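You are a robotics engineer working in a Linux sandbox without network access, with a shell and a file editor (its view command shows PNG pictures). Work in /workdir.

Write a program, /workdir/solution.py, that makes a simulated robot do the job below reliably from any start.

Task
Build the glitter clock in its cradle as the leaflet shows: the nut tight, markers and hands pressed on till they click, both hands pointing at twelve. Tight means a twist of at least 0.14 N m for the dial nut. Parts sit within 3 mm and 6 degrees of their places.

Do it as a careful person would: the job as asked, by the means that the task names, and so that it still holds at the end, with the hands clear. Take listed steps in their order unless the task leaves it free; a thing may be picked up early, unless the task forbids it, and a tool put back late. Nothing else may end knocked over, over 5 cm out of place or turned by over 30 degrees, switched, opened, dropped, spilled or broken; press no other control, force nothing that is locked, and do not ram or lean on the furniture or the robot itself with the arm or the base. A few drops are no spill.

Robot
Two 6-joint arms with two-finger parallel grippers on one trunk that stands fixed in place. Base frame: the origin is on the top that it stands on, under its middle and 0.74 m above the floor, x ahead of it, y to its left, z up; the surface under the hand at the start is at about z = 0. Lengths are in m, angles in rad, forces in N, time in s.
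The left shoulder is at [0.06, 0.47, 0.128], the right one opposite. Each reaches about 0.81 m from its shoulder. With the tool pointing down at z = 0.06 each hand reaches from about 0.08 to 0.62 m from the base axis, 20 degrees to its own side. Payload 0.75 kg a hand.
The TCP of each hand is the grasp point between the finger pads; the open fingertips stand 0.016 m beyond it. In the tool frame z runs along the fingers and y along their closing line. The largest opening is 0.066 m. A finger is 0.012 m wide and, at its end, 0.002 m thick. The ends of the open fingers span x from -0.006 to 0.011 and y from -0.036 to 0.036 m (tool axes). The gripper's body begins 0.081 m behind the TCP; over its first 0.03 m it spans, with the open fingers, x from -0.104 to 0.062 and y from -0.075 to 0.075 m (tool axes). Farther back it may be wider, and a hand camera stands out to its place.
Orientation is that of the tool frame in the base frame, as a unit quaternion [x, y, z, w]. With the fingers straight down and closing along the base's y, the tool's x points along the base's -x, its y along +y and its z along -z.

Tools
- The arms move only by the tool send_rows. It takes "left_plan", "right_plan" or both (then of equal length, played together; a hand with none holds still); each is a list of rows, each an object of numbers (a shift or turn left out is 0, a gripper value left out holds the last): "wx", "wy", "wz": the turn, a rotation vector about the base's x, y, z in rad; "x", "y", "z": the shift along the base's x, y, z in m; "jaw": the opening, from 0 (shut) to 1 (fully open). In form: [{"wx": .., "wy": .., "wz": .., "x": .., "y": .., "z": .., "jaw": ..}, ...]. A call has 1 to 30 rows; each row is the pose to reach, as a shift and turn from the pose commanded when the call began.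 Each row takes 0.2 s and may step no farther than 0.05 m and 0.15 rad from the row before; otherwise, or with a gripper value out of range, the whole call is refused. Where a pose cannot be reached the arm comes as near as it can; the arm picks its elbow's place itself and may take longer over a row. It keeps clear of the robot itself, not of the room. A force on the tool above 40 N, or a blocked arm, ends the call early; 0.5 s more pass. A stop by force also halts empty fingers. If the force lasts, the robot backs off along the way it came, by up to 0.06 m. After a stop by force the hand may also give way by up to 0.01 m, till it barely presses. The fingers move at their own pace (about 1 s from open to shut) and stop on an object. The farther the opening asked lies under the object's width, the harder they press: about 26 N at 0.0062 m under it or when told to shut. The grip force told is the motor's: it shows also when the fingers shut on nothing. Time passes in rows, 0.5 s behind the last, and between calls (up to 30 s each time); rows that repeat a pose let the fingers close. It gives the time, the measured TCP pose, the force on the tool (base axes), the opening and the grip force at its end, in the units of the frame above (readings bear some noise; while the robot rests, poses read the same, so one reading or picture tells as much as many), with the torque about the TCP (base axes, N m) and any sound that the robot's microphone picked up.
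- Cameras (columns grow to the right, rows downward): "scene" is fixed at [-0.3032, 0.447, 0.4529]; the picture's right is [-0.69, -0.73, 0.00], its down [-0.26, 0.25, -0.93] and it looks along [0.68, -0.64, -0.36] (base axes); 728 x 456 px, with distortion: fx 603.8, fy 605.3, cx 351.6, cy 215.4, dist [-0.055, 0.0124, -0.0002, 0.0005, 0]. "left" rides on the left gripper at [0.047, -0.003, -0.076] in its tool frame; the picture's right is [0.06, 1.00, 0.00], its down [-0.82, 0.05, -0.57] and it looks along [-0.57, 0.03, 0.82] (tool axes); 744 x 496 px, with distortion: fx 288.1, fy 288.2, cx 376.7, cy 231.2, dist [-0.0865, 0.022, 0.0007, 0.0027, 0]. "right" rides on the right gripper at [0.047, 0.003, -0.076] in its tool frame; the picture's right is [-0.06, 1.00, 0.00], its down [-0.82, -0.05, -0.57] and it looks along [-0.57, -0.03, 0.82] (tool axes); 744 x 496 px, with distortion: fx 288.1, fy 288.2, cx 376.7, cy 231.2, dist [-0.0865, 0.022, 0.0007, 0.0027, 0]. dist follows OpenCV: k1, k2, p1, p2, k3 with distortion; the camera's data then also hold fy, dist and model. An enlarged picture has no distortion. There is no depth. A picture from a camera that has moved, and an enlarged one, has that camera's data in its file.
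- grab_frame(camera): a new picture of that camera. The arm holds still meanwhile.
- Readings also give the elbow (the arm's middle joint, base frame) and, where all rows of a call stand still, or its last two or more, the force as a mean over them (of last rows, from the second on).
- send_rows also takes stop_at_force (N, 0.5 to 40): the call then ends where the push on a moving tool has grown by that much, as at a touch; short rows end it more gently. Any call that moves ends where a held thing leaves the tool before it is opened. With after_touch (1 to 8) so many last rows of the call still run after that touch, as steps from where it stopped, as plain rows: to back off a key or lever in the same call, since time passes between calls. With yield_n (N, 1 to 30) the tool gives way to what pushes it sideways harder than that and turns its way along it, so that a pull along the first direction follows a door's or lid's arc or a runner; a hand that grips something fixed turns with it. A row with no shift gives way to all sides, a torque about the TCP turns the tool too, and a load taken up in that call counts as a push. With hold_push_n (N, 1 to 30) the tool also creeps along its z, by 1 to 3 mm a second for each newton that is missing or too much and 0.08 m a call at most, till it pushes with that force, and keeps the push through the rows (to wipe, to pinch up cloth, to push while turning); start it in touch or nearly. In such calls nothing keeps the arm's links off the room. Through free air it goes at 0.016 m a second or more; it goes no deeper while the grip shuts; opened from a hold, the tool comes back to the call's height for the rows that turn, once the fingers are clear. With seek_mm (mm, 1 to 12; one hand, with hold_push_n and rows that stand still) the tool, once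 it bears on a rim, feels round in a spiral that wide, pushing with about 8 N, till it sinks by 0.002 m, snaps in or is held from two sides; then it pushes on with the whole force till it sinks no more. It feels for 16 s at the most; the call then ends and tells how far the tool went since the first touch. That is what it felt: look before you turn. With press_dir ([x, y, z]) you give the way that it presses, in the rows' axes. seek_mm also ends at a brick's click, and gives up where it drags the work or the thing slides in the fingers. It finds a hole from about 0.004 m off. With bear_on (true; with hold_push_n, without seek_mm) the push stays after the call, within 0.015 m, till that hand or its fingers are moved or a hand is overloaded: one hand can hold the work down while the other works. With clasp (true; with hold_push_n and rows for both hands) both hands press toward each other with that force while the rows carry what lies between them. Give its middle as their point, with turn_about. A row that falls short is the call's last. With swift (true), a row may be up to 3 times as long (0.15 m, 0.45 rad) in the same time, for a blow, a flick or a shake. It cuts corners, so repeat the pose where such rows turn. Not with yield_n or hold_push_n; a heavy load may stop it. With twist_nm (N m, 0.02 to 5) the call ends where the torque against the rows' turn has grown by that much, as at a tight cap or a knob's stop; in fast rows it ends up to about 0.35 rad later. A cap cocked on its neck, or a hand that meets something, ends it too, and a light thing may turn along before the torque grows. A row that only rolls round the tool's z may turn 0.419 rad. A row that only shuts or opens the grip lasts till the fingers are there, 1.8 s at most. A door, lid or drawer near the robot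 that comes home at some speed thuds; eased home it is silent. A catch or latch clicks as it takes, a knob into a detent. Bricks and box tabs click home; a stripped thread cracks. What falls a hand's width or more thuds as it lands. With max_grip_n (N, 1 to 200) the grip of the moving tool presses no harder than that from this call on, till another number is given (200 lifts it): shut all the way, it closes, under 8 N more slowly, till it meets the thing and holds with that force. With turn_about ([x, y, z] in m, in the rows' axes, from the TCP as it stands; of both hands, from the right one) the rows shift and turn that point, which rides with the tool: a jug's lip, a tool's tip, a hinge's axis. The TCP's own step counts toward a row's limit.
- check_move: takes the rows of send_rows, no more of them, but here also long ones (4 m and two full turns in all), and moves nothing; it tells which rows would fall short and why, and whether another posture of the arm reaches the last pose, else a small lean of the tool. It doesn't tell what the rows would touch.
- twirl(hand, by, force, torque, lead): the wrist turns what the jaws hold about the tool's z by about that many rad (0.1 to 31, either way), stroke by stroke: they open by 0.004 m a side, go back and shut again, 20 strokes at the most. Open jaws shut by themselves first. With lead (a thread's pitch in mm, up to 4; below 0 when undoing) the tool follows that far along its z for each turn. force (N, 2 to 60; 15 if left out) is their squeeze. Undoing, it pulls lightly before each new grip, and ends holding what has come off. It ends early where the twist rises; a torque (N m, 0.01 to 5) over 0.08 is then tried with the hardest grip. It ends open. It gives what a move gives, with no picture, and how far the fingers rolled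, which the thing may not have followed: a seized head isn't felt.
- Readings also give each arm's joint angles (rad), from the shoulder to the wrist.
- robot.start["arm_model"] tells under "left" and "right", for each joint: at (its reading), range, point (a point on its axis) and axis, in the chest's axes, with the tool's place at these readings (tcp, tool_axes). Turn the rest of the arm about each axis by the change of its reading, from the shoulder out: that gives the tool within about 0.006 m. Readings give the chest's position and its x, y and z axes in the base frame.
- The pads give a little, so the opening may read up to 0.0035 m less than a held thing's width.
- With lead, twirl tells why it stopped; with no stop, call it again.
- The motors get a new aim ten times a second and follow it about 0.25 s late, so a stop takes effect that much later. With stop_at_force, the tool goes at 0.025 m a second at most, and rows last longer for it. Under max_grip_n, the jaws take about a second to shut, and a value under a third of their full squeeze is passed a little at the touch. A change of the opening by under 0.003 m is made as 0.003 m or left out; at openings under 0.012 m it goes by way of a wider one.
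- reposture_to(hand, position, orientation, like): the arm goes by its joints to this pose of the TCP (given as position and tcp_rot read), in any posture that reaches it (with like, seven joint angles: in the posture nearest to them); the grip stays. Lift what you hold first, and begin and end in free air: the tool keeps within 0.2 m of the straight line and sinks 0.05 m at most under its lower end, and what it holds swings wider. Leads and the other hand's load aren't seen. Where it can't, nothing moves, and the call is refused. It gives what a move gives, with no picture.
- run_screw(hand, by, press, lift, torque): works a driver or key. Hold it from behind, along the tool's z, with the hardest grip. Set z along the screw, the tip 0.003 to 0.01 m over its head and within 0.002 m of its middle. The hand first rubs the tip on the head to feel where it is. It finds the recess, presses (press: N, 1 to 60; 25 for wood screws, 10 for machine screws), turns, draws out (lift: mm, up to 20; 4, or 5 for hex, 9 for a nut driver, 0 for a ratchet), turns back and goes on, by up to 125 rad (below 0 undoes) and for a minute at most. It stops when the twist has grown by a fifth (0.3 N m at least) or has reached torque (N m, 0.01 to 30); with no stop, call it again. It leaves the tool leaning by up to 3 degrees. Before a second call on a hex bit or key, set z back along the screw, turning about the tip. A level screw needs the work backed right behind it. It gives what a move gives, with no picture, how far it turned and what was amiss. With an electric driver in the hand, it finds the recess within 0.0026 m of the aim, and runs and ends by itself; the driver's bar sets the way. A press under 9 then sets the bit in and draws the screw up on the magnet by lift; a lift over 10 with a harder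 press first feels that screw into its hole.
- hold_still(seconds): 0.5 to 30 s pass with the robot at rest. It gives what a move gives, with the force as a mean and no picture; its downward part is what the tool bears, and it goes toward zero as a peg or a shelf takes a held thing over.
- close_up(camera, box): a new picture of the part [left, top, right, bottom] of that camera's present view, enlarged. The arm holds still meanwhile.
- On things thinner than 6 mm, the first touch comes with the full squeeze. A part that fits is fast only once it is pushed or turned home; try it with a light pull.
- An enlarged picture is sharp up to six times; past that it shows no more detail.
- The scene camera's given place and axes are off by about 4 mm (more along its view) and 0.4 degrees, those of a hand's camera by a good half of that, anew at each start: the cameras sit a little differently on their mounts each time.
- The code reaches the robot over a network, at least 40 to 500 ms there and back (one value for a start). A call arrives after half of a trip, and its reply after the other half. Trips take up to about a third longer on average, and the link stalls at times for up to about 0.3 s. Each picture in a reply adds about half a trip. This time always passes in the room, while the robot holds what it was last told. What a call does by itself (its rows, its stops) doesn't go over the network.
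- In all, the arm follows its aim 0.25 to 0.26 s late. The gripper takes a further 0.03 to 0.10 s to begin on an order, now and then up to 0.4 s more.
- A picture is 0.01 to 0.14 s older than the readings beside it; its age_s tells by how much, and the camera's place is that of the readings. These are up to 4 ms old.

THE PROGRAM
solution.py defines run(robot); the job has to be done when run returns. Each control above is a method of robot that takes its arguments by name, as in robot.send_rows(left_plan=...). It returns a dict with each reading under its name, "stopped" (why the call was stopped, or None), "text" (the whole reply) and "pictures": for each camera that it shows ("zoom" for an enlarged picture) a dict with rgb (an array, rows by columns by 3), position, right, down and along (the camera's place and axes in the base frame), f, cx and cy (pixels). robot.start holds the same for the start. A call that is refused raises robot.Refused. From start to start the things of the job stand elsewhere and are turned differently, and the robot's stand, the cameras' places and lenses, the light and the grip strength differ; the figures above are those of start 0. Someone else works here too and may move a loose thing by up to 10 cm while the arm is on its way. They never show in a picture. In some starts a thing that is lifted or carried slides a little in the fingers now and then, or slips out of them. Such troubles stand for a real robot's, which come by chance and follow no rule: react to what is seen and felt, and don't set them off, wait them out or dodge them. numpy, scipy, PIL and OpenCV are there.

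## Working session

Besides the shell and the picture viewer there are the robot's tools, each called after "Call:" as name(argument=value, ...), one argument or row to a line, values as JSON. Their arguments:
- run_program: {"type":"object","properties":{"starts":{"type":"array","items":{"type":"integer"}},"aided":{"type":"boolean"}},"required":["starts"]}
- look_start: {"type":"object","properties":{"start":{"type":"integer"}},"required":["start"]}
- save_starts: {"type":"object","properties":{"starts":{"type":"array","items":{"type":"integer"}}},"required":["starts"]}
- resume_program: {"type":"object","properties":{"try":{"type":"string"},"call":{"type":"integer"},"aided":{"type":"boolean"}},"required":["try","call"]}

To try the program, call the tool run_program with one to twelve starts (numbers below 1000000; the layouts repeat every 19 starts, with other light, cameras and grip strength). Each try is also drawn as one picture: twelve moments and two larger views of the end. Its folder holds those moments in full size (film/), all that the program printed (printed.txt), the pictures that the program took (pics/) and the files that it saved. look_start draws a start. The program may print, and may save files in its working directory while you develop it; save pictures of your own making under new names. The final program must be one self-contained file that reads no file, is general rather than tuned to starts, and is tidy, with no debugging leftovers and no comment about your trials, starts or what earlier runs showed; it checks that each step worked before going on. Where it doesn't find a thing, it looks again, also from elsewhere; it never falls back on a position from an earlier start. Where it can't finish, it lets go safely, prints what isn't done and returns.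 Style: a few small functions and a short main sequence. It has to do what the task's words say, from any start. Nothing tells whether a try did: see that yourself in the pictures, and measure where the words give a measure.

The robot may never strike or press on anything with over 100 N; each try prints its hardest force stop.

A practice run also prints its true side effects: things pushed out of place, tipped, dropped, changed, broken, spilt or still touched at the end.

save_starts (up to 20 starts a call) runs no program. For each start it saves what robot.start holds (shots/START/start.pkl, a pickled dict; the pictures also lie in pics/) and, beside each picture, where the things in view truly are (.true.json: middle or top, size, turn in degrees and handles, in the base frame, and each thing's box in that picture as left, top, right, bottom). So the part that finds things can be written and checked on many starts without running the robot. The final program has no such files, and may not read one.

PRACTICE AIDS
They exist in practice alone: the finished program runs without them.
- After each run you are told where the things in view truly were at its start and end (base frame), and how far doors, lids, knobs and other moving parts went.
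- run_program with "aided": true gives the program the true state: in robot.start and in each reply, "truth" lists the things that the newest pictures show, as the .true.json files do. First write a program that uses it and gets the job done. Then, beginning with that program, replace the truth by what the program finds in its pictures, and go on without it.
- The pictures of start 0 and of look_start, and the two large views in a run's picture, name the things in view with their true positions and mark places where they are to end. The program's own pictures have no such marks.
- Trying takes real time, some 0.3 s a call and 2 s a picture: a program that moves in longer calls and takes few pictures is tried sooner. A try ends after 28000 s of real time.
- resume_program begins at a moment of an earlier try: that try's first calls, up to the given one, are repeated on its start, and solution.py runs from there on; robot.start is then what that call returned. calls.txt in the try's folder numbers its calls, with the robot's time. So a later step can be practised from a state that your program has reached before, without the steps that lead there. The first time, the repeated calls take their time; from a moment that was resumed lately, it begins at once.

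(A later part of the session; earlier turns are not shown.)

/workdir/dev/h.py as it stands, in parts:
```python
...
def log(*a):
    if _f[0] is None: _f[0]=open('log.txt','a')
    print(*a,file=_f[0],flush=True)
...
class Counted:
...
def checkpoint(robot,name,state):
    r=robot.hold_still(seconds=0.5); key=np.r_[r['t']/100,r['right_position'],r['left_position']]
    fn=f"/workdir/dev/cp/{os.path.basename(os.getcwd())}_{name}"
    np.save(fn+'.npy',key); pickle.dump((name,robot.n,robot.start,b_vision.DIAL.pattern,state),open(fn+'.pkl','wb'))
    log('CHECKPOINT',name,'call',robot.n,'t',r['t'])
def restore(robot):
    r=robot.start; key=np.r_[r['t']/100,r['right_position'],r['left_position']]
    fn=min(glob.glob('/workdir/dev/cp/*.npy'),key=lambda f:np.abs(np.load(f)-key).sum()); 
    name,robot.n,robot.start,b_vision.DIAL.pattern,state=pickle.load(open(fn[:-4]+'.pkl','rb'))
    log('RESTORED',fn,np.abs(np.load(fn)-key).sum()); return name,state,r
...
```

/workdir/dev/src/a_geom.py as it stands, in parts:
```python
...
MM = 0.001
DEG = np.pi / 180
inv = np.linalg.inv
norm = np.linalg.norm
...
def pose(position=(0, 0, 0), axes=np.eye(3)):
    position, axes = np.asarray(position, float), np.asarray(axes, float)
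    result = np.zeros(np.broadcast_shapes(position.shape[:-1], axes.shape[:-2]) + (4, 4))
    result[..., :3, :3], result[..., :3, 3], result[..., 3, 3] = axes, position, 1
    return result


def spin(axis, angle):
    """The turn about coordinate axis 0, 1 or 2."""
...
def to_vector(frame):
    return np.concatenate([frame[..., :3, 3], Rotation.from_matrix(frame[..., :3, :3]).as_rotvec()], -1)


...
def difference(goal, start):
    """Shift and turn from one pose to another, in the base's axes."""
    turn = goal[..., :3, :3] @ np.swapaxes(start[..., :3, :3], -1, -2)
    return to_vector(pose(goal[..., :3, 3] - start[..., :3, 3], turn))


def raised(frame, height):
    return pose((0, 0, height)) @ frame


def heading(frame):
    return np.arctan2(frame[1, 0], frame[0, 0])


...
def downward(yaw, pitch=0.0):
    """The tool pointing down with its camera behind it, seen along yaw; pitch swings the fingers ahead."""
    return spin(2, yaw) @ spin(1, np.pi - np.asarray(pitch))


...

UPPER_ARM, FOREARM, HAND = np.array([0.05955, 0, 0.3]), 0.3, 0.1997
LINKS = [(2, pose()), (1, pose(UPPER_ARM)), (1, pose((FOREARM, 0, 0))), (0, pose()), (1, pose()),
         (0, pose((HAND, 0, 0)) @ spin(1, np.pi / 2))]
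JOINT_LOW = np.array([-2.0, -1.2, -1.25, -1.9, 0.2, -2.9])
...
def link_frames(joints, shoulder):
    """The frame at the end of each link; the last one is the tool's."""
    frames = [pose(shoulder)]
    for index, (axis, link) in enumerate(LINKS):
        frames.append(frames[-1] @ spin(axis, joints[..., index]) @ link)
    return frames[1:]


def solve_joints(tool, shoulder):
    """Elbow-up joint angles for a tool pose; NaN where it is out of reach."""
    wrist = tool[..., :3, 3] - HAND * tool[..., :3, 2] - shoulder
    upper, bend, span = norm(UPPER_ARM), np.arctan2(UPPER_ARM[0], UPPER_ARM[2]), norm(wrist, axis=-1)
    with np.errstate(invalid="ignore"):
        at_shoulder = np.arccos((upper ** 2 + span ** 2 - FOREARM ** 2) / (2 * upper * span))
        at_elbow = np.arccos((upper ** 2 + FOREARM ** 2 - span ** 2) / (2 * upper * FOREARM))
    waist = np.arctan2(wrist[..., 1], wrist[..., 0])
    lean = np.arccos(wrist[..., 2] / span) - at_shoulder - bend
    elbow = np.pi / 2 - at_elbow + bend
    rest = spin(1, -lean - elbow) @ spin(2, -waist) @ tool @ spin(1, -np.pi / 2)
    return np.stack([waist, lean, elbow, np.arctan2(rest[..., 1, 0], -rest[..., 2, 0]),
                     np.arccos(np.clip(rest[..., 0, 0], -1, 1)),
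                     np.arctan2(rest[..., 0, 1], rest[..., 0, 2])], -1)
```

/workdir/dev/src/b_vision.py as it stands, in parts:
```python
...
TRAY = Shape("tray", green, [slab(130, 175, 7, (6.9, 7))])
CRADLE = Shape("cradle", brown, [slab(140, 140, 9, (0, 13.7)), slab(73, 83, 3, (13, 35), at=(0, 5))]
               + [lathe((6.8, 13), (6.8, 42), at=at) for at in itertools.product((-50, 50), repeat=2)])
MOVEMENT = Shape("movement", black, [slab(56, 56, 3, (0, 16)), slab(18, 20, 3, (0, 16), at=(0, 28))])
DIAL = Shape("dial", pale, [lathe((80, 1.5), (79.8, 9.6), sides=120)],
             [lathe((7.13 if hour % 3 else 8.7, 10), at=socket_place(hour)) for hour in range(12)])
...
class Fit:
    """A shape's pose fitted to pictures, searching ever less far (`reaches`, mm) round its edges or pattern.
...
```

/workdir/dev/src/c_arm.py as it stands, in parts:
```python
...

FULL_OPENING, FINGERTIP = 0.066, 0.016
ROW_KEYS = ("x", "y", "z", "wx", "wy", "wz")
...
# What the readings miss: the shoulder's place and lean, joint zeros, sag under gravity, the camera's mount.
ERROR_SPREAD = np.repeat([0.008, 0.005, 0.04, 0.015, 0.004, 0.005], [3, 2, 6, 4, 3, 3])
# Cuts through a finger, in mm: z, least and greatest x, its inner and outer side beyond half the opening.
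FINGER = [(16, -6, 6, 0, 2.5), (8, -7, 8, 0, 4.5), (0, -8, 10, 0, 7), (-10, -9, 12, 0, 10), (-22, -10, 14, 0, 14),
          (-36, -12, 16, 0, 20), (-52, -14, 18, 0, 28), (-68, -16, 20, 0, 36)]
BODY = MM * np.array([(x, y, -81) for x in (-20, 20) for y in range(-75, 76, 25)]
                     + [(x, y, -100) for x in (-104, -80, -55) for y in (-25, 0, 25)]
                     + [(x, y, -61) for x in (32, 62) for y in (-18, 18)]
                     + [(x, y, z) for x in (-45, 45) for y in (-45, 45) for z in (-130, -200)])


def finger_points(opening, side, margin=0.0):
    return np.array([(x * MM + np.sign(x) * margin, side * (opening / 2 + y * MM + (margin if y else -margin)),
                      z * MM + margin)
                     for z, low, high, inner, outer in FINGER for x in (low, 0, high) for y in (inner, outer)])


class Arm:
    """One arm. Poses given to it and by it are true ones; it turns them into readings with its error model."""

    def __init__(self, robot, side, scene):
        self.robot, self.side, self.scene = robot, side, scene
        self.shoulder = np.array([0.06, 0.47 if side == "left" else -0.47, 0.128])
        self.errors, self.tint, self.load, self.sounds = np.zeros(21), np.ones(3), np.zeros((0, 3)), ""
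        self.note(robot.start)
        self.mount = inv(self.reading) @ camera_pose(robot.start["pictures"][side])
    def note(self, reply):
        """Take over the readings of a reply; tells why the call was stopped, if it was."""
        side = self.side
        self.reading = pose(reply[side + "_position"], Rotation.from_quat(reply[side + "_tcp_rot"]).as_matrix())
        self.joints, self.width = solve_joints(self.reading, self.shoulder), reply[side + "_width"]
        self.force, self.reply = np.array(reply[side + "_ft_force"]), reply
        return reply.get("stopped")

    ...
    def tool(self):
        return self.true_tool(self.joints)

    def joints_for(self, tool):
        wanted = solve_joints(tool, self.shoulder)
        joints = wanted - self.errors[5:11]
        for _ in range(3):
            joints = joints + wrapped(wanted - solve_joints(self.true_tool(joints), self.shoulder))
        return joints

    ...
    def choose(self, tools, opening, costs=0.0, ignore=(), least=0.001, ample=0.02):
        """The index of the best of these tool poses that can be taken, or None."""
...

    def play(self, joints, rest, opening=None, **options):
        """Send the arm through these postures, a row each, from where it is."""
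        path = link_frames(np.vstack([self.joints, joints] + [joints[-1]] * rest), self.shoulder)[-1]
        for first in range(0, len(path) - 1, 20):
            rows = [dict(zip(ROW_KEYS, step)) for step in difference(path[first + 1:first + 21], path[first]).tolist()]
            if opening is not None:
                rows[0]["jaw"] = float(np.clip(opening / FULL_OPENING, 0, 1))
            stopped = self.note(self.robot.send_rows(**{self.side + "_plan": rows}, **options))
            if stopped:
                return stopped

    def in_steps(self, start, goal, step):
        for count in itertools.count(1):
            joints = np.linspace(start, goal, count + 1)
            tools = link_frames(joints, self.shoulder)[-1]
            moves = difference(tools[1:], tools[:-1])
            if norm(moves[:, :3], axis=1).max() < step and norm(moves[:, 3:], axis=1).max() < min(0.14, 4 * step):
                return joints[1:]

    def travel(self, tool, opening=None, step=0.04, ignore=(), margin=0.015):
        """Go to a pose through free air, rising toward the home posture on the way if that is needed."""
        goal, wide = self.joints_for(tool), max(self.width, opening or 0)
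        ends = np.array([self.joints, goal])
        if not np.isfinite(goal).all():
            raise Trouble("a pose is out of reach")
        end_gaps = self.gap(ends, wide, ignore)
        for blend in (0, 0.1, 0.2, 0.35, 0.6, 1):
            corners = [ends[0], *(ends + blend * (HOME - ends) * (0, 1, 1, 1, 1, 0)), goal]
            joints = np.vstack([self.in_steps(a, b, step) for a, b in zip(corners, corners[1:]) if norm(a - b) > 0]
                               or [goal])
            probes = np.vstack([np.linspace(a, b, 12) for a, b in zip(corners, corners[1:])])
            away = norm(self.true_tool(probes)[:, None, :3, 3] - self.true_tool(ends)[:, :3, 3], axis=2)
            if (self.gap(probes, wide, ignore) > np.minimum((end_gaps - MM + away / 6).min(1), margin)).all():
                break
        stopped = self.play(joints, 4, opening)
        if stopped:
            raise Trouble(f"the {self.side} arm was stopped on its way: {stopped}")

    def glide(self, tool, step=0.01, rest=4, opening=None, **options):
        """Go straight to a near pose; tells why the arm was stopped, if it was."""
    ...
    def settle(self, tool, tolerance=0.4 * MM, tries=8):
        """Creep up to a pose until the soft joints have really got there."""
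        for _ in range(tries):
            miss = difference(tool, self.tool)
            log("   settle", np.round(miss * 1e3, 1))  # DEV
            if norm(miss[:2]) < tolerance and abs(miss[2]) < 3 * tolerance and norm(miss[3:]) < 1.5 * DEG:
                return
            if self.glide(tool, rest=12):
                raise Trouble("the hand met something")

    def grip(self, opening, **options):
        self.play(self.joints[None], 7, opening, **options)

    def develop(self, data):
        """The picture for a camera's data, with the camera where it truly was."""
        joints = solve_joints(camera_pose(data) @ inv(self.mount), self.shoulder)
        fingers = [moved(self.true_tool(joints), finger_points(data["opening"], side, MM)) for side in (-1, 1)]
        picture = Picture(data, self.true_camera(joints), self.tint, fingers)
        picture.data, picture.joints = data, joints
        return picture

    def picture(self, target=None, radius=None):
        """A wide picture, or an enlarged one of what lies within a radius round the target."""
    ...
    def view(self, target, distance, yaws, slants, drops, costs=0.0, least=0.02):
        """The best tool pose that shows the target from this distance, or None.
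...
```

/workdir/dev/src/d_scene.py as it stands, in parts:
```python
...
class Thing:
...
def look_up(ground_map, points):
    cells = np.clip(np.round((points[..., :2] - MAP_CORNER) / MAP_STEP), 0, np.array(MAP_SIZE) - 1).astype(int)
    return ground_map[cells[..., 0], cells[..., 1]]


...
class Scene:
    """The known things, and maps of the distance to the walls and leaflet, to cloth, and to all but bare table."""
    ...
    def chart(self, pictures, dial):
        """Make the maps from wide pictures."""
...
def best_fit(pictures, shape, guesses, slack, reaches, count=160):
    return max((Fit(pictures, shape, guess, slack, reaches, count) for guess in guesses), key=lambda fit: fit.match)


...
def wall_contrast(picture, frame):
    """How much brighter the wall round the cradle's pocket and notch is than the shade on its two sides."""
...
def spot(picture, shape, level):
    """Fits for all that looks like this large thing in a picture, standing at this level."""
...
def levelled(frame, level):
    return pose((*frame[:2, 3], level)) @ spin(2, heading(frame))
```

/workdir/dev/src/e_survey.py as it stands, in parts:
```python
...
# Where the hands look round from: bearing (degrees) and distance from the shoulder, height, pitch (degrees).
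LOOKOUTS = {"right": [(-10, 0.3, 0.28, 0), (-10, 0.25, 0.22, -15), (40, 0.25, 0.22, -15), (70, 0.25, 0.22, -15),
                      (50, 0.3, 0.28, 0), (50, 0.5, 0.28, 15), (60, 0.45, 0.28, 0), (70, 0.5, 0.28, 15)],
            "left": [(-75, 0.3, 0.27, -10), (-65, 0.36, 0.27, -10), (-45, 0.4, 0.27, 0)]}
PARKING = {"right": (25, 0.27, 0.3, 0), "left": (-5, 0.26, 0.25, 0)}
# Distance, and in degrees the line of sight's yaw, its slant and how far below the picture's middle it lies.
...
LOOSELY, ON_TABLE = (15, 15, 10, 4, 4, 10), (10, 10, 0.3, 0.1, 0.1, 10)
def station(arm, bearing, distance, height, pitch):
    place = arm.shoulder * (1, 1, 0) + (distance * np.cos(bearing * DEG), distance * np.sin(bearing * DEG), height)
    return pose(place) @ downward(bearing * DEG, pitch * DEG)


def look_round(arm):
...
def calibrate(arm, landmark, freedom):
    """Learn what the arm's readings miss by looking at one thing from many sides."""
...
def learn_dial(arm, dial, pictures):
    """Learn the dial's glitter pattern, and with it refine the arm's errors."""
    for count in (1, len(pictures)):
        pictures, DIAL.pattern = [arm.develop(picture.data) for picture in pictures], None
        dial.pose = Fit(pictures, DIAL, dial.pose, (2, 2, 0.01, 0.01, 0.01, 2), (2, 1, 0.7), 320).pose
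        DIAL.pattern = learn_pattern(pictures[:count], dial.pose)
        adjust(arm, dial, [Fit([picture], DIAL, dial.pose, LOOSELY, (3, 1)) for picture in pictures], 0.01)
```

```bash
cd /workdir/runs; tail -n 20 016*/log.txt
```

```text
==> 016_start0/log.txt <==
left (-60, 0.5, 0.15, 0) [ 1.7 21.7  9.4  2.9  3.9  1.1]
left (-5, 0.26, 0.25, 0) [ 0.9 12.2  5.3  3.3  3.3  0.6]
right (45, 0.28, 0.15, 0) [ 1.4 15.4 10.1  2.1  4.4  0.4]
right (45, 0.42, 0.15, 0) [ 0.9 17.1  6.7  3.3  2.2  2.3]
right (60, 0.56, 0.15, 10) [ 0.9 23.1 10.2  6.   5.  -0.7]

==> 016_start101/log.txt <==
left (-60, 0.5, 0.15, 0) [ 1.9 23.4 12.6  3.7  8.1  1.1]
left (-5, 0.26, 0.25, 0) [ 2.5 12.1  6.3  2.6  5.1 -0.1]
right (45, 0.28, 0.15, 0) [ 1.  12.   7.3  2.9  4.2 -0.7]
right (45, 0.42, 0.15, 0) [ 0.7 17.5  9.2  2.   3.7  0.4]
right (60, 0.56, 0.15, 10) [ 2.1 24.2 13.4  5.2  6.5 -0.2]

==> 016_start202/log.txt <==
left (-60, 0.5, 0.15, 0) [ 3.  20.9  8.2  4.   5.4  0.6]
left (-5, 0.26, 0.25, 0) [ 3.  13.4  7.6  2.7  5.5  1.7]
right (45, 0.28, 0.15, 0) [ 3.3 12.2  7.9  2.4  3.6  2.2]
right (45, 0.42, 0.15, 0) [ 2.5 16.5  6.2  2.6  1.5  2.2]
right (60, 0.56, 0.15, 10) [ 2.8 23.3 11.5  2.4  6.5  4.1]

==> 016_start303/log.txt <==
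left (-60, 0.5, 0.15, 0) [ 2.4 21.8 10.5  3.4  7.5  1.8]
left (-5, 0.26, 0.25, 0) [-0.1 13.   6.7  4.6  4.7 -3. ]
right (45, 0.28, 0.15, 0) [ 2.1 14.3  7.7  2.6  4.6  0.2]
right (45, 0.42, 0.15, 0) [ 1.5 17.3  6.2  3.9  2.9  1.7]
right (60, 0.56, 0.15, 10) [ 2.4 22.   9.9  4.2  5.9  0.6]
```

```bash
cd /workdir/dev; python3 - <<'E'
p='src/a_geom.py'; s=open(p).read()
s=s.replace('''UPPER_ARM, FOREARM, HAND = np.array([0.05955, 0, 0.3]), 0.3, 0.1997
''','''# The program's tool frame lies between the fingertips: TIP is its place in the frame of the TCP.
UPPER_ARM, FOREARM, TIP = np.array([0.05955, 0, 0.3]), 0.3, np.array([0.0028, 0, 0.016])
HAND = TIP + (0, 0, 0.1997)
''')
s=s.replace("(0, pose((HAND, 0, 0)) @ spin(1, np.pi / 2))]","(0, spin(1, np.pi / 2) @ pose(HAND))]")
s=s.replace("wrist = tool[..., :3, 3] - HAND * tool[..., :3, 2] - shoulder","wrist = tool[..., :3, 3] - tool[..., :3, :3] @ HAND - shoulder")
open(p,'w').write(s)
p='src/c_arm.py'; s=open(p).read()
a=s.index('# Cuts through a finger'); b=s.index('class Arm:')
s=s[:a]+'''# Cuts through a finger, in mm: z, least and greatest x, its inner and outer side beyond half the opening.
FINGER = [(0, -5.5, 5.5, 0, 2), (-5, -7.5, 6.6, 0.5, 4), (-10, -9.4, 7.7, 1, 6.3), (-16, -11.7, 9, 1.5, 9),
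          (-26, -15.5, 11, 2.6, 13.3), (-36, -19.5, 13, 3.8, 17.5), (-52, -26, 16.5, 5.5, 24.5), (-72, -32, 25, 7.5, 28)]
BODY = MM * np.array([(x, y, -97) for x in (-24, 18) for y in range(-75, 76, 25)]
                     + [(x, y, -116) for x in (-107, -83, -58) for y in (-25, 0, 25)]
                     + [(x, y, z) for x, z in ((45, -80), (60, -92)) for y in (-12, 12)]
                     + [(x, y, z) for x in (-40, 35) for y in (-40, 40) for z in (-145, -215)])


def finger_points(opening, side, margin=0.0):
    return np.array([(x * MM + np.sign(x) * margin, side * (opening / 2 + y), z * MM + margin)
                     for z, low, high, inner, outer in FINGER for x in (low, 0, high)
                     for y in (inner * MM - margin, outer * MM + margin)])


'''+s[b:]
s=s.replace('FULL_OPENING, FINGERTIP = 0.066, 0.016','FULL_OPENING = 0.066')
s=s.replace('''        self.reading = pose(reply[side + "_position"], Rotation.from_quat(reply[side + "_tcp_rot"]).as_matrix())
''','''        axes = Rotation.from_quat(reply[side + "_tcp_rot"]).as_matrix()
        self.reading = pose(reply[side + "_position"], axes) @ pose(TIP)
''')
a=s.index('    def play('); b=s.index('    def travel(')
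s=s[:a]+'''    def in_steps(self, start, goal, step):
        for count in itertools.count(1):
            joints = np.linspace(start, goal, count + 1)
            tools = link_frames(joints, self.shoulder)[-1]
            moves = difference(tools[1:], tools[:-1])
            if norm(moves[:, :3], axis=1).max() < step and norm(moves[:, 3:], axis=1).max() < min(0.14, 4 * step):
                return joints[1:]

    def play(self, postures, rest, opening=None, relax=True, **options):
        """Send the arm through these postures, leading each joint by the angle that its friction swallows."""
        reach = norm(link_frames(postures[-1], np.zeros(3))[-1][:2, 3])
        friction, lead, aims = FRICTION + reach * FRICTION_PER_REACH, np.zeros(6), [self.joints]
        for before, after in zip([self.joints, *postures], postures):
            lead = np.clip(lead + 20 * (after - before), -friction, friction)
            aims.extend(self.in_steps(aims[-1], after + lead, 0.046))
        path = link_frames(np.array(aims + aims[-1:] * rest + [postures[-1]] * relax), self.shoulder)[-1] @ pose(-TIP)
        for first in range(0, len(path) - 1, 22):
            rows = [dict(zip(ROW_KEYS, step)) for step in difference(path[first + 1:first + 23], path[first]).tolist()]
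            if opening is not None:
                rows[0]["jaw"] = float(np.clip(opening / FULL_OPENING, 0, 1))
            stopped = self.note(self.robot.send_rows(**{self.side + "_plan": rows}, **options))
            if stopped:
                return stopped

'''+s[b:]
s=s.replace('''ERROR_SPREAD = ''','''ERROR_SPREAD = ''').replace('''# Cuts through a finger''','''FRICTION, FRICTION_PER_REACH = np.array([1.5, 2, 4, 2.5, 3.5, 1]) / 1000, np.array([0, 35, 8, 0, 0, 0]) / 1000
# Cuts through a finger''')
s=s.replace("stopped = self.play(joints, 4, opening)","stopped = self.play(joints, 3, opening)").replace("def travel(self, tool, opening=None, step=0.04","def travel(self, tool, opening=None, step=0.035")
s=s.replace("if self.glide(tool, rest=12):","if self.glide(tool):")
s=s.replace("self.play(self.joints[None], 7, opening, **options)","self.play(self.joints[None], 5, opening, **options)")
open(p,'w').write(s)
p='src/e_survey.py'; s=open(p).read()
s=s.replace('''[(-10, 0.3, 0.28, 0), (-10, 0.25, 0.22, -15), (40, 0.25, 0.22, -15), (70, 0.25, 0.22, -15),
                      (50, 0.3, 0.28, 0), (50, 0.5, 0.28, 15), (60, 0.45, 0.28, 0), (70, 0.5, 0.28, 15)]''','''[(-10, 0.3, 0.26, 0), (-10, 0.24, 0.2, -15), (40, 0.24, 0.2, -15), (70, 0.24, 0.2, -15),
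                      (50, 0.3, 0.26, 0), (50, 0.5, 0.26, 15), (60, 0.45, 0.26, 0), (70, 0.5, 0.26, 15)]''')
s=s.replace("[(-75, 0.3, 0.27, -10), (-65, 0.36, 0.27, -10), (-45, 0.4, 0.27, 0)]","[(-75, 0.3, 0.25, -10), (-65, 0.36, 0.25, -10), (-45, 0.4, 0.25, 0)]").replace("(25, 0.27, 0.3, 0)","(25, 0.27, 0.26, 0)").replace("(-5, 0.26, 0.25, 0)","(-5, 0.26, 0.24, 0)")
open(p,'w').write(s)
E
cat > x1.py <<'E'
import sys; sys.path.insert(0,'/workdir/dev')
from h import *
from e_survey import *
def begin(robot):
    robot=Counted(robot)
    if robot.start['t']>1:
        name,st,r=restore(robot); st['L'].note(r); st['R'].note(r); return robot,name,st
    scene=Scene(); L,R=Arm(robot,'left',scene),Arm(robot,'right',scene); t0=time.process_time()
    L.travel(station(L,*PARKING['left']))
    S=look_round(R)
    def find(shape,level):
        f=max((f for p in S for f in spot(p,shape,level) if look_up(scene.room,f.pose[:3,3])>0.02),key=lambda f:f.support*f.match); log(shape.name,to_vector(f.pose),f.match)
        t=Thing(shape,levelled(f.pose,level)); scene.things.append(t); return t
    dial=find(DIAL,.045); scene.chart(S,dial)
    P=calibrate(R,dial,.02); learn_dial(R,dial,P); log(R.errors*1e3,to_vector(dial.pose))
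    S=[R.develop(p.data) for p in S]; scene.chart(S,dial)
    cradle,movement,tray=find(CRADLE,0),find(MOVEMENT,0),find(TRAY,0)
    for t in(cradle,movement):
        ps=[]
        for yaws in(np.arange(-90,-29,15),np.arange(30,91,15)):
            R.travel(R.view(t.place+(0,0,.02),t.shape.radius+.12,yaws*DEG,np.array([[5],[15],[25]])*DEG,10*DEG,np.array([[.2],[0],[.5]]))); ps.append(R.picture(t.place+(0,0,.02),t.shape.radius+.02))
        f=best_fit(ps,t.shape,[t.pose@spin(2,k*np.pi/2) for k in range(4)],ON_TABLE,(8,4,2,1),300); t.pose=levelled(f.pose,0)
        if t is cradle: t.pose=max((t.pose@spin(2,k*np.pi/2) for k in range(4)),key=lambda T:sum(wall_contrast(p,T) for p in ps))
        log(t.shape.name,t.place,heading(t.pose)/DEG,f.match)
    st=dict(scene=scene,L=L,R=R,dial=dial,cradle=cradle,movement=movement,tray=tray,S=[p.data for p in S])
    checkpoint(robot,'cal',st); return robot,'cal',st
E
cat > ../solution.py <<'E'
import sys; sys.path.insert(0,'/workdir/dev')
from x1 import *
def mm(v): return np.round(np.asarray(v)*1e3,1)
def run(robot):
    robot,name,st=begin(robot); globals().update(st)
    G=np.array([pose((0,0,.0085))@downward(np.pi/2+j*np.pi,p*DEG) for j in range(2) for p in(0,-10,10,-20,20)]); cost=np.tile([0,.2,.2,.8,.8],2)
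    i=R.choose(movement.pose@G,.066,cost,ignore=[movement]); g=G[i]; log('grasp',i,R.joints_for(movement.pose@g))
    R.travel(raised(movement.pose@g,.06),.066); R.glide(raised(movement.pose@g,.02))
    p=R.picture(movement.place+(0,0,.016),.05); f=Fit([p],MOVEMENT,movement.pose,ON_TABLE,(6,3,1.5,1)); log('seen',mm(to_vector(inv(movement.pose)@f.pose)),f.match); movement.pose=levelled(f.pose,0)
    R.settle(raised(movement.pose@g,.012),MM); R.glide(movement.pose@g,.004); R.settle(movement.pose@g); R.grip(0); log('shut',R.width,R.reply['right_grip_force'],mm(difference(R.tool,movement.pose@g)))
    held=inv(R.tool)@movement.pose
    def inhand(tag):
        p=R.picture(R.tool[:3,3],.05); f=Fit([p],MOVEMENT,R.tool@held,(2,2,1,2,2,2),(4,2,1,1)); log(tag,mm(to_vector(inv(R.tool@held)@f.pose)),f.match,R.width); return p
    inhand('shut'); R.glide(raised(R.tool,.06)); inhand('lifted')
    goal=cradle.pose@pose((0,0,.0295)); R.travel(raised(goal,.04)@inv(held),ignore=[movement]); R.glide(raised(goal,.015)@inv(held)); inhand('hover')
    p=R.picture(); f=Fit([p],CRADLE,cradle.pose,ON_TABLE,(6,3,1.5,1),300); log('cradle',mm(to_vector(inv(cradle.pose)@f.pose)),f.match,f.support)
    R.settle(raised(goal,.008)@inv(held)); inhand('low')
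    checkpoint(robot,'overpocket',st)
    for h in(.004,.001,-.002,-.004):
        log(R.glide(raised(goal,h)@inv(held),.002),h,mm(difference(R.tool@held,goal)),R.force)
    inhand('down'); R.grip(.064); R.glide(raised(R.tool,.07)); movement.pose=goal
    R.travel(R.view(goal[:3,3],.17,np.arange(-90,91,30)*DEG,25*DEG,10*DEG)); R.picture(goal[:3,3],.08)
    checkpoint(robot,'movement',st)
E
```

```text
(no output)
```

Call:
run_program(
  starts=[0],
  aided=true,
)

```text
start 0: the program ran to its end; ended at 163 s after 81 calls; force stops 0; side effects: none; picture: runs/017_start0/film.png
truly, at the start (base frame, m): clock cradle middle [0.404, -0.241, 0.021], turned -178.0 degrees; clock movement middle [0.113, -0.256, 0.024], turned -76.0 degrees; glitter clock dial middle [0.408, -0.453, 0.05], turned -84.0 degrees; dial nut middle [0.437, -0.04, 0.005], turned -122.0 degrees; small hour marker middle [0.192, 0.111, 0.007], turned 105.0 degrees; small hour marker middle [0.308, 0.034, 0.012], turned -90.0 degrees; large hour marker middle [0.308, 0.079, 0.012], turned -90.0 degrees; small hour marker middle [0.353, 0.034, 0.012], turned -90.0 degrees; small hour marker middle [0.263, -0.011, 0.012], turned -90.0 degrees; large hour marker middle [0.308, -0.056, 0.012], turned -90.0 degrees; small hour marker middle [0.236, -0.134, 0.007], turned 20.0 degrees; small hour marker middle [0.308, -0.011, 0.012], turned -90.0 degrees; large hour marker middle [0.317, -0.142, 0.008], turned 90.0 degrees; small hour marker middle [0.482, 0.025, 0.007], turned -17.0 degrees; small hour marker middle [0.278, -0.198, 0.007], turned -131.0 degrees; large hour marker middle [0.113, -0.051, 0.008], turned 40.0 degrees
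truly, at the end (base frame, m): clock cradle middle [0.405, -0.241, 0.021], turned -178.0 degrees; clock movement middle [0.116, -0.322, 0.024], turned -98.0 degrees; glitter clock dial middle [0.408, -0.453, 0.05], turned -84.0 degrees; dial nut middle [0.437, -0.04, 0.005], turned -122.0 degrees; small hour marker middle [0.192, 0.111, 0.007], turned 105.0 degrees; small hour marker middle [0.308, 0.034, 0.012], turned -90.0 degrees; large hour marker middle [0.308, 0.079, 0.012], turned -90.0 degrees; small hour marker middle [0.353, 0.034, 0.012], turned -90.0 degrees; small hour marker middle [0.263, -0.011, 0.012], turned -90.0 degrees; large hour marker middle [0.308, -0.056, 0.012], turned -90.0 degrees; small hour marker middle [0.236, -0.134, 0.007], turned 20.0 degrees; small hour marker middle [0.308, -0.011, 0.012], turned -90.0 degrees; large hour marker middle [0.317, -0.142, 0.008], turned 90.0 degrees; small hour marker middle [0.482, 0.025, 0.007], turned -17.0 degrees; small hour marker middle [0.278, -0.198, 0.007], turned -131.0 degrees; large hour marker middle [0.113, -0.051, 0.008], turned 40.0 degrees
```

```bash
cd /workdir/runs; tail -n +42 $(ls -d 0* | tail -1)/log.txt
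```

```text
[  0.0068  -0.0028  -1.4557  -0.5273   0.5222  -0.0354   4.3659 -13.1608   7.6858  -4.7782 -48.2438   0.913    1.8002  -1.9594  -3.4258  -2.0033  -2.8157   2.6408
   1.0909  -0.3972  -0.959 ] [ 0.413  -0.4528  0.045   0.      0.     -1.4614]
cradle [ 0.4087 -0.2408  0.0003 -0.0248 -0.003  -3.1011] 0.9859213754970123
movement [ 0.1141 -0.2579  0.001   0.0118 -0.0037 -1.3336] 0.8620330903601489
tray [ 0.3125  0.0119 -0.0015 -0.002   0.003  -3.14  ] 0.9932981014255637
  pic 19 call 40 t 82.6
  pic 20 call 42 t 88.2
cradle [ 0.4086 -0.2405  0.    ] -177.90005007126257 0.7445461076238304
  pic 21 call 44 t 92.3
  pic 22 call 46 t 96.0
movement [ 0.1129 -0.2586  0.    ] -166.78704158361657 0.002858917106663719
CHECKPOINT cal call 47 t 97.8
grasp 5 [ 1.3317 -0.1864  0.962  -0.0082  0.8087 -0.4211]
  pic 23 call 50 t 103.1
seen [-0.  0.  0.  0.  0.  0.] 0.0
   settle [-0.6 -0.3 -8.1 -2.4  2.4 -2.5]
   settle [ 1.2  0.2  0.1  1.  -2.9  3.3]
   settle [-0.3 -0.1  0.2  0.5  2.8 -2.3]
   settle [ 0.3  0.4  0.  -1.7 -2.7 -2. ]
   settle [-0.1  1.1  1.2  5.2 -0.7 -2. ]
   settle [0.1 0.8 1.  3.7 0.5 3.6]
   settle [ 1.2  0.5  0.4  4.2 -5.1  0.8]
   settle [-0.1 -0.6 -0.3 -4.   6.8  0.8]
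   settle [ 0.  -0.2 -0.6 -0.5 -1.2 -2. ]
shut 0.0 20.4 [ 0.9  0.9  0.7  2.  -0.1  0.8]
  pic 24 call 60 t 122.9
shut [ 0.  0.  0. -0.  0. -0.] 7.167524602404621e-06 0.0
  pic 25 call 62 t 126.3
lifted [ 0.  0.  0.  0. -0.  0.] 0.0 0.0
  pic 26 call 65 t 133.0
hover [-0.1 -0.   0.   0.2 -0.8 -0. ] 0.11930052326123954 0.0
  pic 27 call 66 t 133.0
cradle [-0.1 -0.2  0.1 -0.  -0.   1.6] 0.7400531233346183 44.403187400077094
   settle [-0.7  0.9 -6.5 -0.   7.1 -0.4]
   settle [ 0.3  0.6 -0.8 -0.  -1.3  1. ]
   settle [-0.3  0.1  0.9 -2.8 -1.3 -0.4]
  pic 28 call 69 t 138.1
low [ 0.1  0.3 -0.1 -1.7 -1.2 -1.4] 0.2073014711457873 0.0
CHECKPOINT overpocket call 70 t 139.8
None 0.004 [-1.3 -1.1  2.7 -0.   1.3  0.2] [ 0.9 -0.3 -0.5]
None 0.001 [ 0.   0.1  1.9 -4.3 -0.1  0.2] [-3.9 -2.2 -1.9]
None -0.002 [ 0.1 -0.2 -3.1 -0.1  1.3  0.1] [-0.5 -0.8 -0.9]
None -0.004 [-0.3  0.  -3.4 -0.1  1.3  0.1] [-1.3  0.2 -0.8]
  pic 29 call 75 t 148.5
down [-0.6 -0.6 -0.1 -0.6 -1.8 -4.8] 0.4112562716437365 0.0
  pic 30 call 80 t 161.6
CHECKPOINT movement call 81 t 163.3
```

```bash
cd /workdir; cat > solution.py <<'E'
import sys; sys.path.insert(0,'/workdir/dev')
from x1 import *
def run(robot):
    robot,name,st=begin(robot); globals().update(st)
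    for n,P,rad in(('nut',(.441,-.04,.005),.02),('hour',(.404,-.115,.004),.035),('minute',(.49,.05,.004),.045),('large',(.321,-.142,.008),.02),('lying',(.239,-.134,.007),.02),('lying',(.281,-.198,.007),.02),('tray',(.267,-.011,.012),.02),('trayL',(.312,-.056,.012),.02),('movement',(.116,-.324,.02),.055)):
        P=np.array(P)
        for yaw,sl in((0,8),(-70,45),(0,62),(70,45)):
            T=R.view(P,.17 if n!='minute' else .24,(yaw+np.array([0,-20,20,-40,40]))*DEG,np.array([[sl],[sl*.7+10],[sl+20]])*DEG,8*DEG,np.array([0,.3,.3,1,1])+np.array([[0],[1],[1]]))
            if T is None: continue
            R.travel(T); R.picture(P,rad); log(n,yaw,sl)
E
```

```text
(no output)
```

Call:
resume_program(
  try="017_start0",
  call=47,
)

```text
start 0: the program ran to its end; ended at 224 s after 63 calls; force stops 0; side effects: none; picture: runs/018_start0/film.png
truly, at the start (base frame, m): clock cradle middle [0.404, -0.241, 0.021], turned -178.0 degrees; clock movement middle [0.113, -0.256, 0.024], turned -76.0 degrees; glitter clock dial middle [0.408, -0.453, 0.05], turned -84.0 degrees; dial nut middle [0.437, -0.04, 0.005], turned -122.0 degrees; small hour marker middle [0.192, 0.111, 0.007], turned 105.0 degrees; small hour marker middle [0.308, 0.034, 0.012], turned -90.0 degrees; large hour marker middle [0.308, 0.079, 0.012], turned -90.0 degrees; small hour marker middle [0.353, 0.034, 0.012], turned -90.0 degrees; small hour marker middle [0.263, -0.011, 0.012], turned -90.0 degrees; large hour marker middle [0.308, -0.056, 0.012], turned -90.0 degrees; small hour marker middle [0.236, -0.134, 0.007], turned 20.0 degrees; small hour marker middle [0.308, -0.011, 0.012], turned -90.0 degrees; large hour marker middle [0.317, -0.142,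 0.008], turned 90.0 degrees; small hour marker middle [0.482, 0.025, 0.007], turned -17.0 degrees; small hour marker middle [0.278, -0.198, 0.007], turned -131.0 degrees; large hour marker middle [0.113, -0.051, 0.008], turned 40.0 degrees
truly, at the end (base frame, m): clock cradle middle [0.404, -0.241, 0.021], turned -178.0 degrees; clock movement middle [0.116, -0.322, 0.024], turned -98.0 degrees; glitter clock dial middle [0.408, -0.453, 0.05], turned -84.0 degrees; dial nut middle [0.437, -0.04, 0.005], turned -122.0 degrees; small hour marker middle [0.192, 0.111, 0.007], turned 105.0 degrees; small hour marker middle [0.308, 0.034, 0.012], turned -90.0 degrees; large hour marker middle [0.308, 0.079, 0.012], turned -90.0 degrees; small hour marker middle [0.353, 0.034, 0.012], turned -90.0 degrees; small hour marker middle [0.263, -0.011, 0.012], turned -90.0 degrees; large hour marker middle [0.308, -0.056, 0.012], turned -90.0 degrees; small hour marker middle [0.236, -0.134, 0.007], turned 20.0 degrees; small hour marker middle [0.308, -0.011, 0.012], turned -90.0 degrees; large hour marker middle [0.317, -0.142, 0.008], turned 90.0 degrees; small hour marker middle [0.482, 0.025, 0.007], turned -17.0 degrees; small hour marker middle [0.278, -0.198, 0.007], turned -131.0 degrees; large hour marker middle [0.113, -0.051, 0.008], turned 40.0 degrees
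```

```bash
cd /workdir/runs; paste - - < <(tail -n +2 $(ls -d 0* | tail -1)/log.txt) | awk '{printf "%s:%s ",$2,$7}'; cd ../dev; python3 o.py 018 6 320 $(seq 1 36)
```

```text
1:nut 2:nut 3:nut 4:nut 5:hour 6:hour 7:minute 8:minute 9:minute 10:large 11:large 12:large 13:lying 14:lying 15:lying 16:lying 17:lying 18:lying 19:lying 20:lying 21:tray 22:tray 23:tray 24:tray 25:trayL 26:trayL 27:trayL 28:trayL 29:movement 30:movement 31:movement Traceback (most recent call last):
  File "/workdir/dev/o.py", line 45, in <module>
    im=show(r.pic(k)); sc=min(w/im.shape[1],w*.75/im.shape[0]); im=cv2.resize(im,None,fx=sc,fy=sc,interpolation=cv2.INTER_AREA); c=np.zeros((int(w*.75)+1,w+1,3),np.uint8); c[:im.shape[0],:im.shape[1]]=im; cv2.putText(c,str(k),(4,18),0,.6,(0,0,255),2); ims.append(c)
            ~~~~~^^^
  File "/workdir/dev/o.py", line 25, in pic
    m=s.meta[k]; a=s.arm(cal or k); p=a.develop({**m['data'],'rgb':cv2.imread(s.file(k))[:,:,::-1],'opening':m['opening']}); p.tool=a.true_tool(p.joints); p.truth=m['truth']; p.things=m['things']; return p
      ~~~~~~^^^
KeyError: 32
```

View /tmp/m1.png

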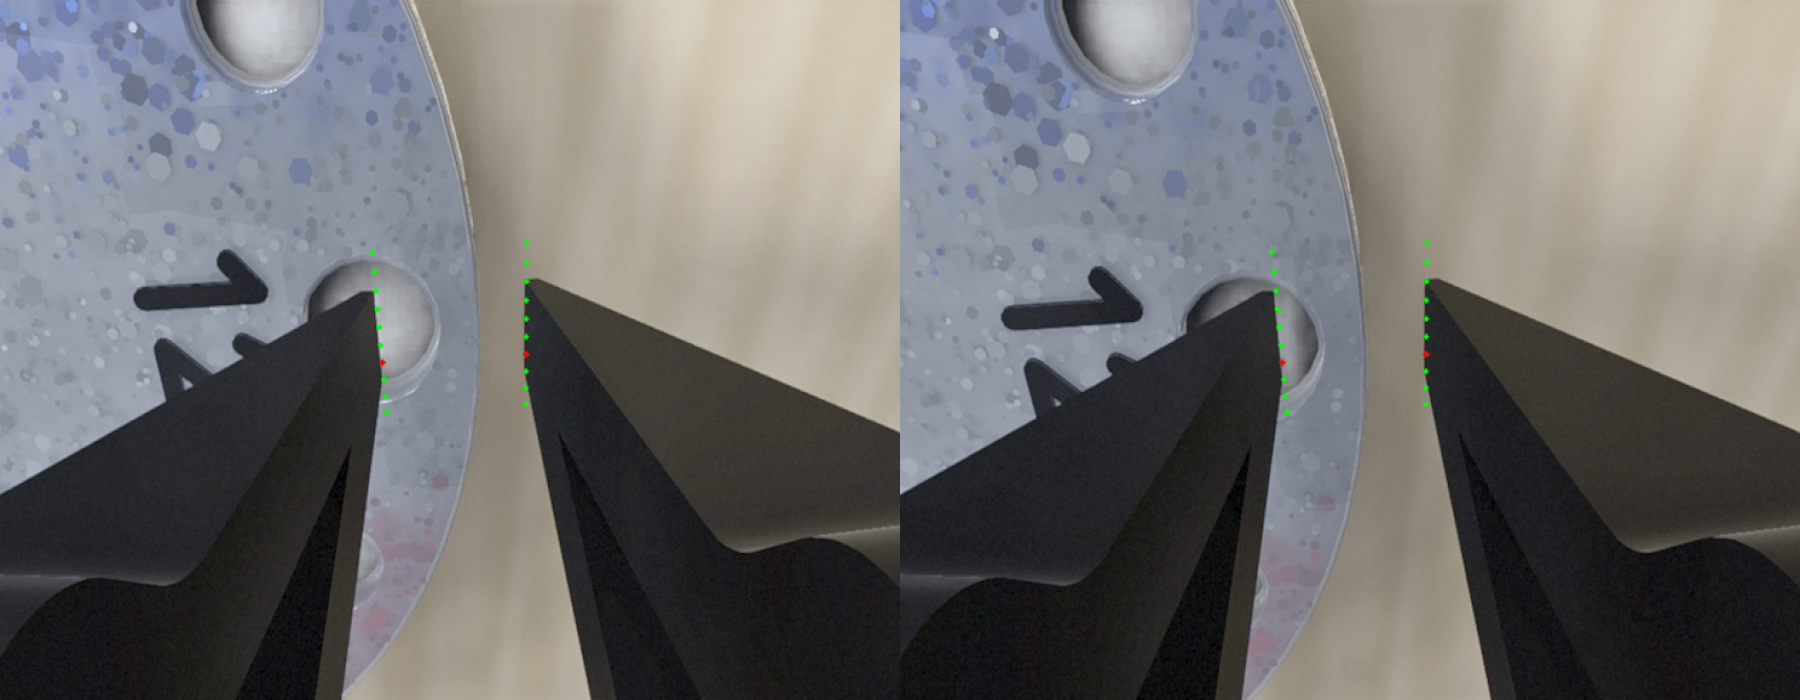

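```bash
cd /workdir/dev; python3 o.py 018 6 320 $(seq 1 30); cat t4.py | head -20
```

```text
from t3 import *
def fit_dims(make,x0,sets,slack,reaches=(3,1.5,1,1),its=6,count=240,step=0.3):
    """sets: list of (pictures,pose). Gauss-Newton on shape sizes with a pose for each set"""
    x=np.array(x0,float); poses=[T for _,T in sets]
    for it in range(its):
        reach=reaches[min(it,len(reaches)-1)]; H=np.eye(len(x))*1e0/(3**2); g=np.zeros(len(x)); ms=[]
        for k,(P,_) in enumerate(sets):
            sh=make(*x); F=Fit(P,sh,poses[k],slack,[reach*2,reach],count); poses[k]=F.pose; ms.append(F.match); A=[]
            for p in P:
                pts,n,mk=contour(p,sh,F.pose,count); E=F.equations(p,reach*MM,count); uv=p.project(moved(F.pose,pts)); sc=p.pixels_per_metre(F.pose[:3,3]); cols=[]
                allp=np.vstack(list(sh.solids)+list(sh.marks)); U=p.project(moved(F.pose,allp)); idx=norm(allp[None]-pts[:,None],axis=2).argmin(1)
                for i in range(len(x)):
                    s2=make(*(x+np.eye(len(x))[i]*1e-3)); d=(np.vstack(list(s2.solids)+list(s2.marks))-allp)[idx]
                    cols.append(((p.project(moved(F.pose,pts+d))-uv)*n).sum(1)/sc/1e-3)
                A.append(np.c_[np.array(cols).T,E])
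            A=np.vstack(A); J=A[:,:len(x)+6]; r=A[:,-3]; w=A[:,-2]/(1+(r/(reach*MM/4))**2)**2/(0.0005)**2
            N=J.T*w@J; b=J.T*w@r; m=len(x); N[m:,m:]+=np.diag((np.array(slack)*np.repeat([MM,DEG],3))**-2.)
            S=N[:m,m:]@inv(N[m:,m:]); H+=N[:m,:m]-S@N[m:,:m]; g+=b[:m]-S@b[m:]
        x+=np.linalg.solve(H,g)
    print('dims',np.round(x,2),'+-',np.round(np.sqrt(np.diag(inv(H))),2),'match',np.round(ms,2)); return x,poses
```

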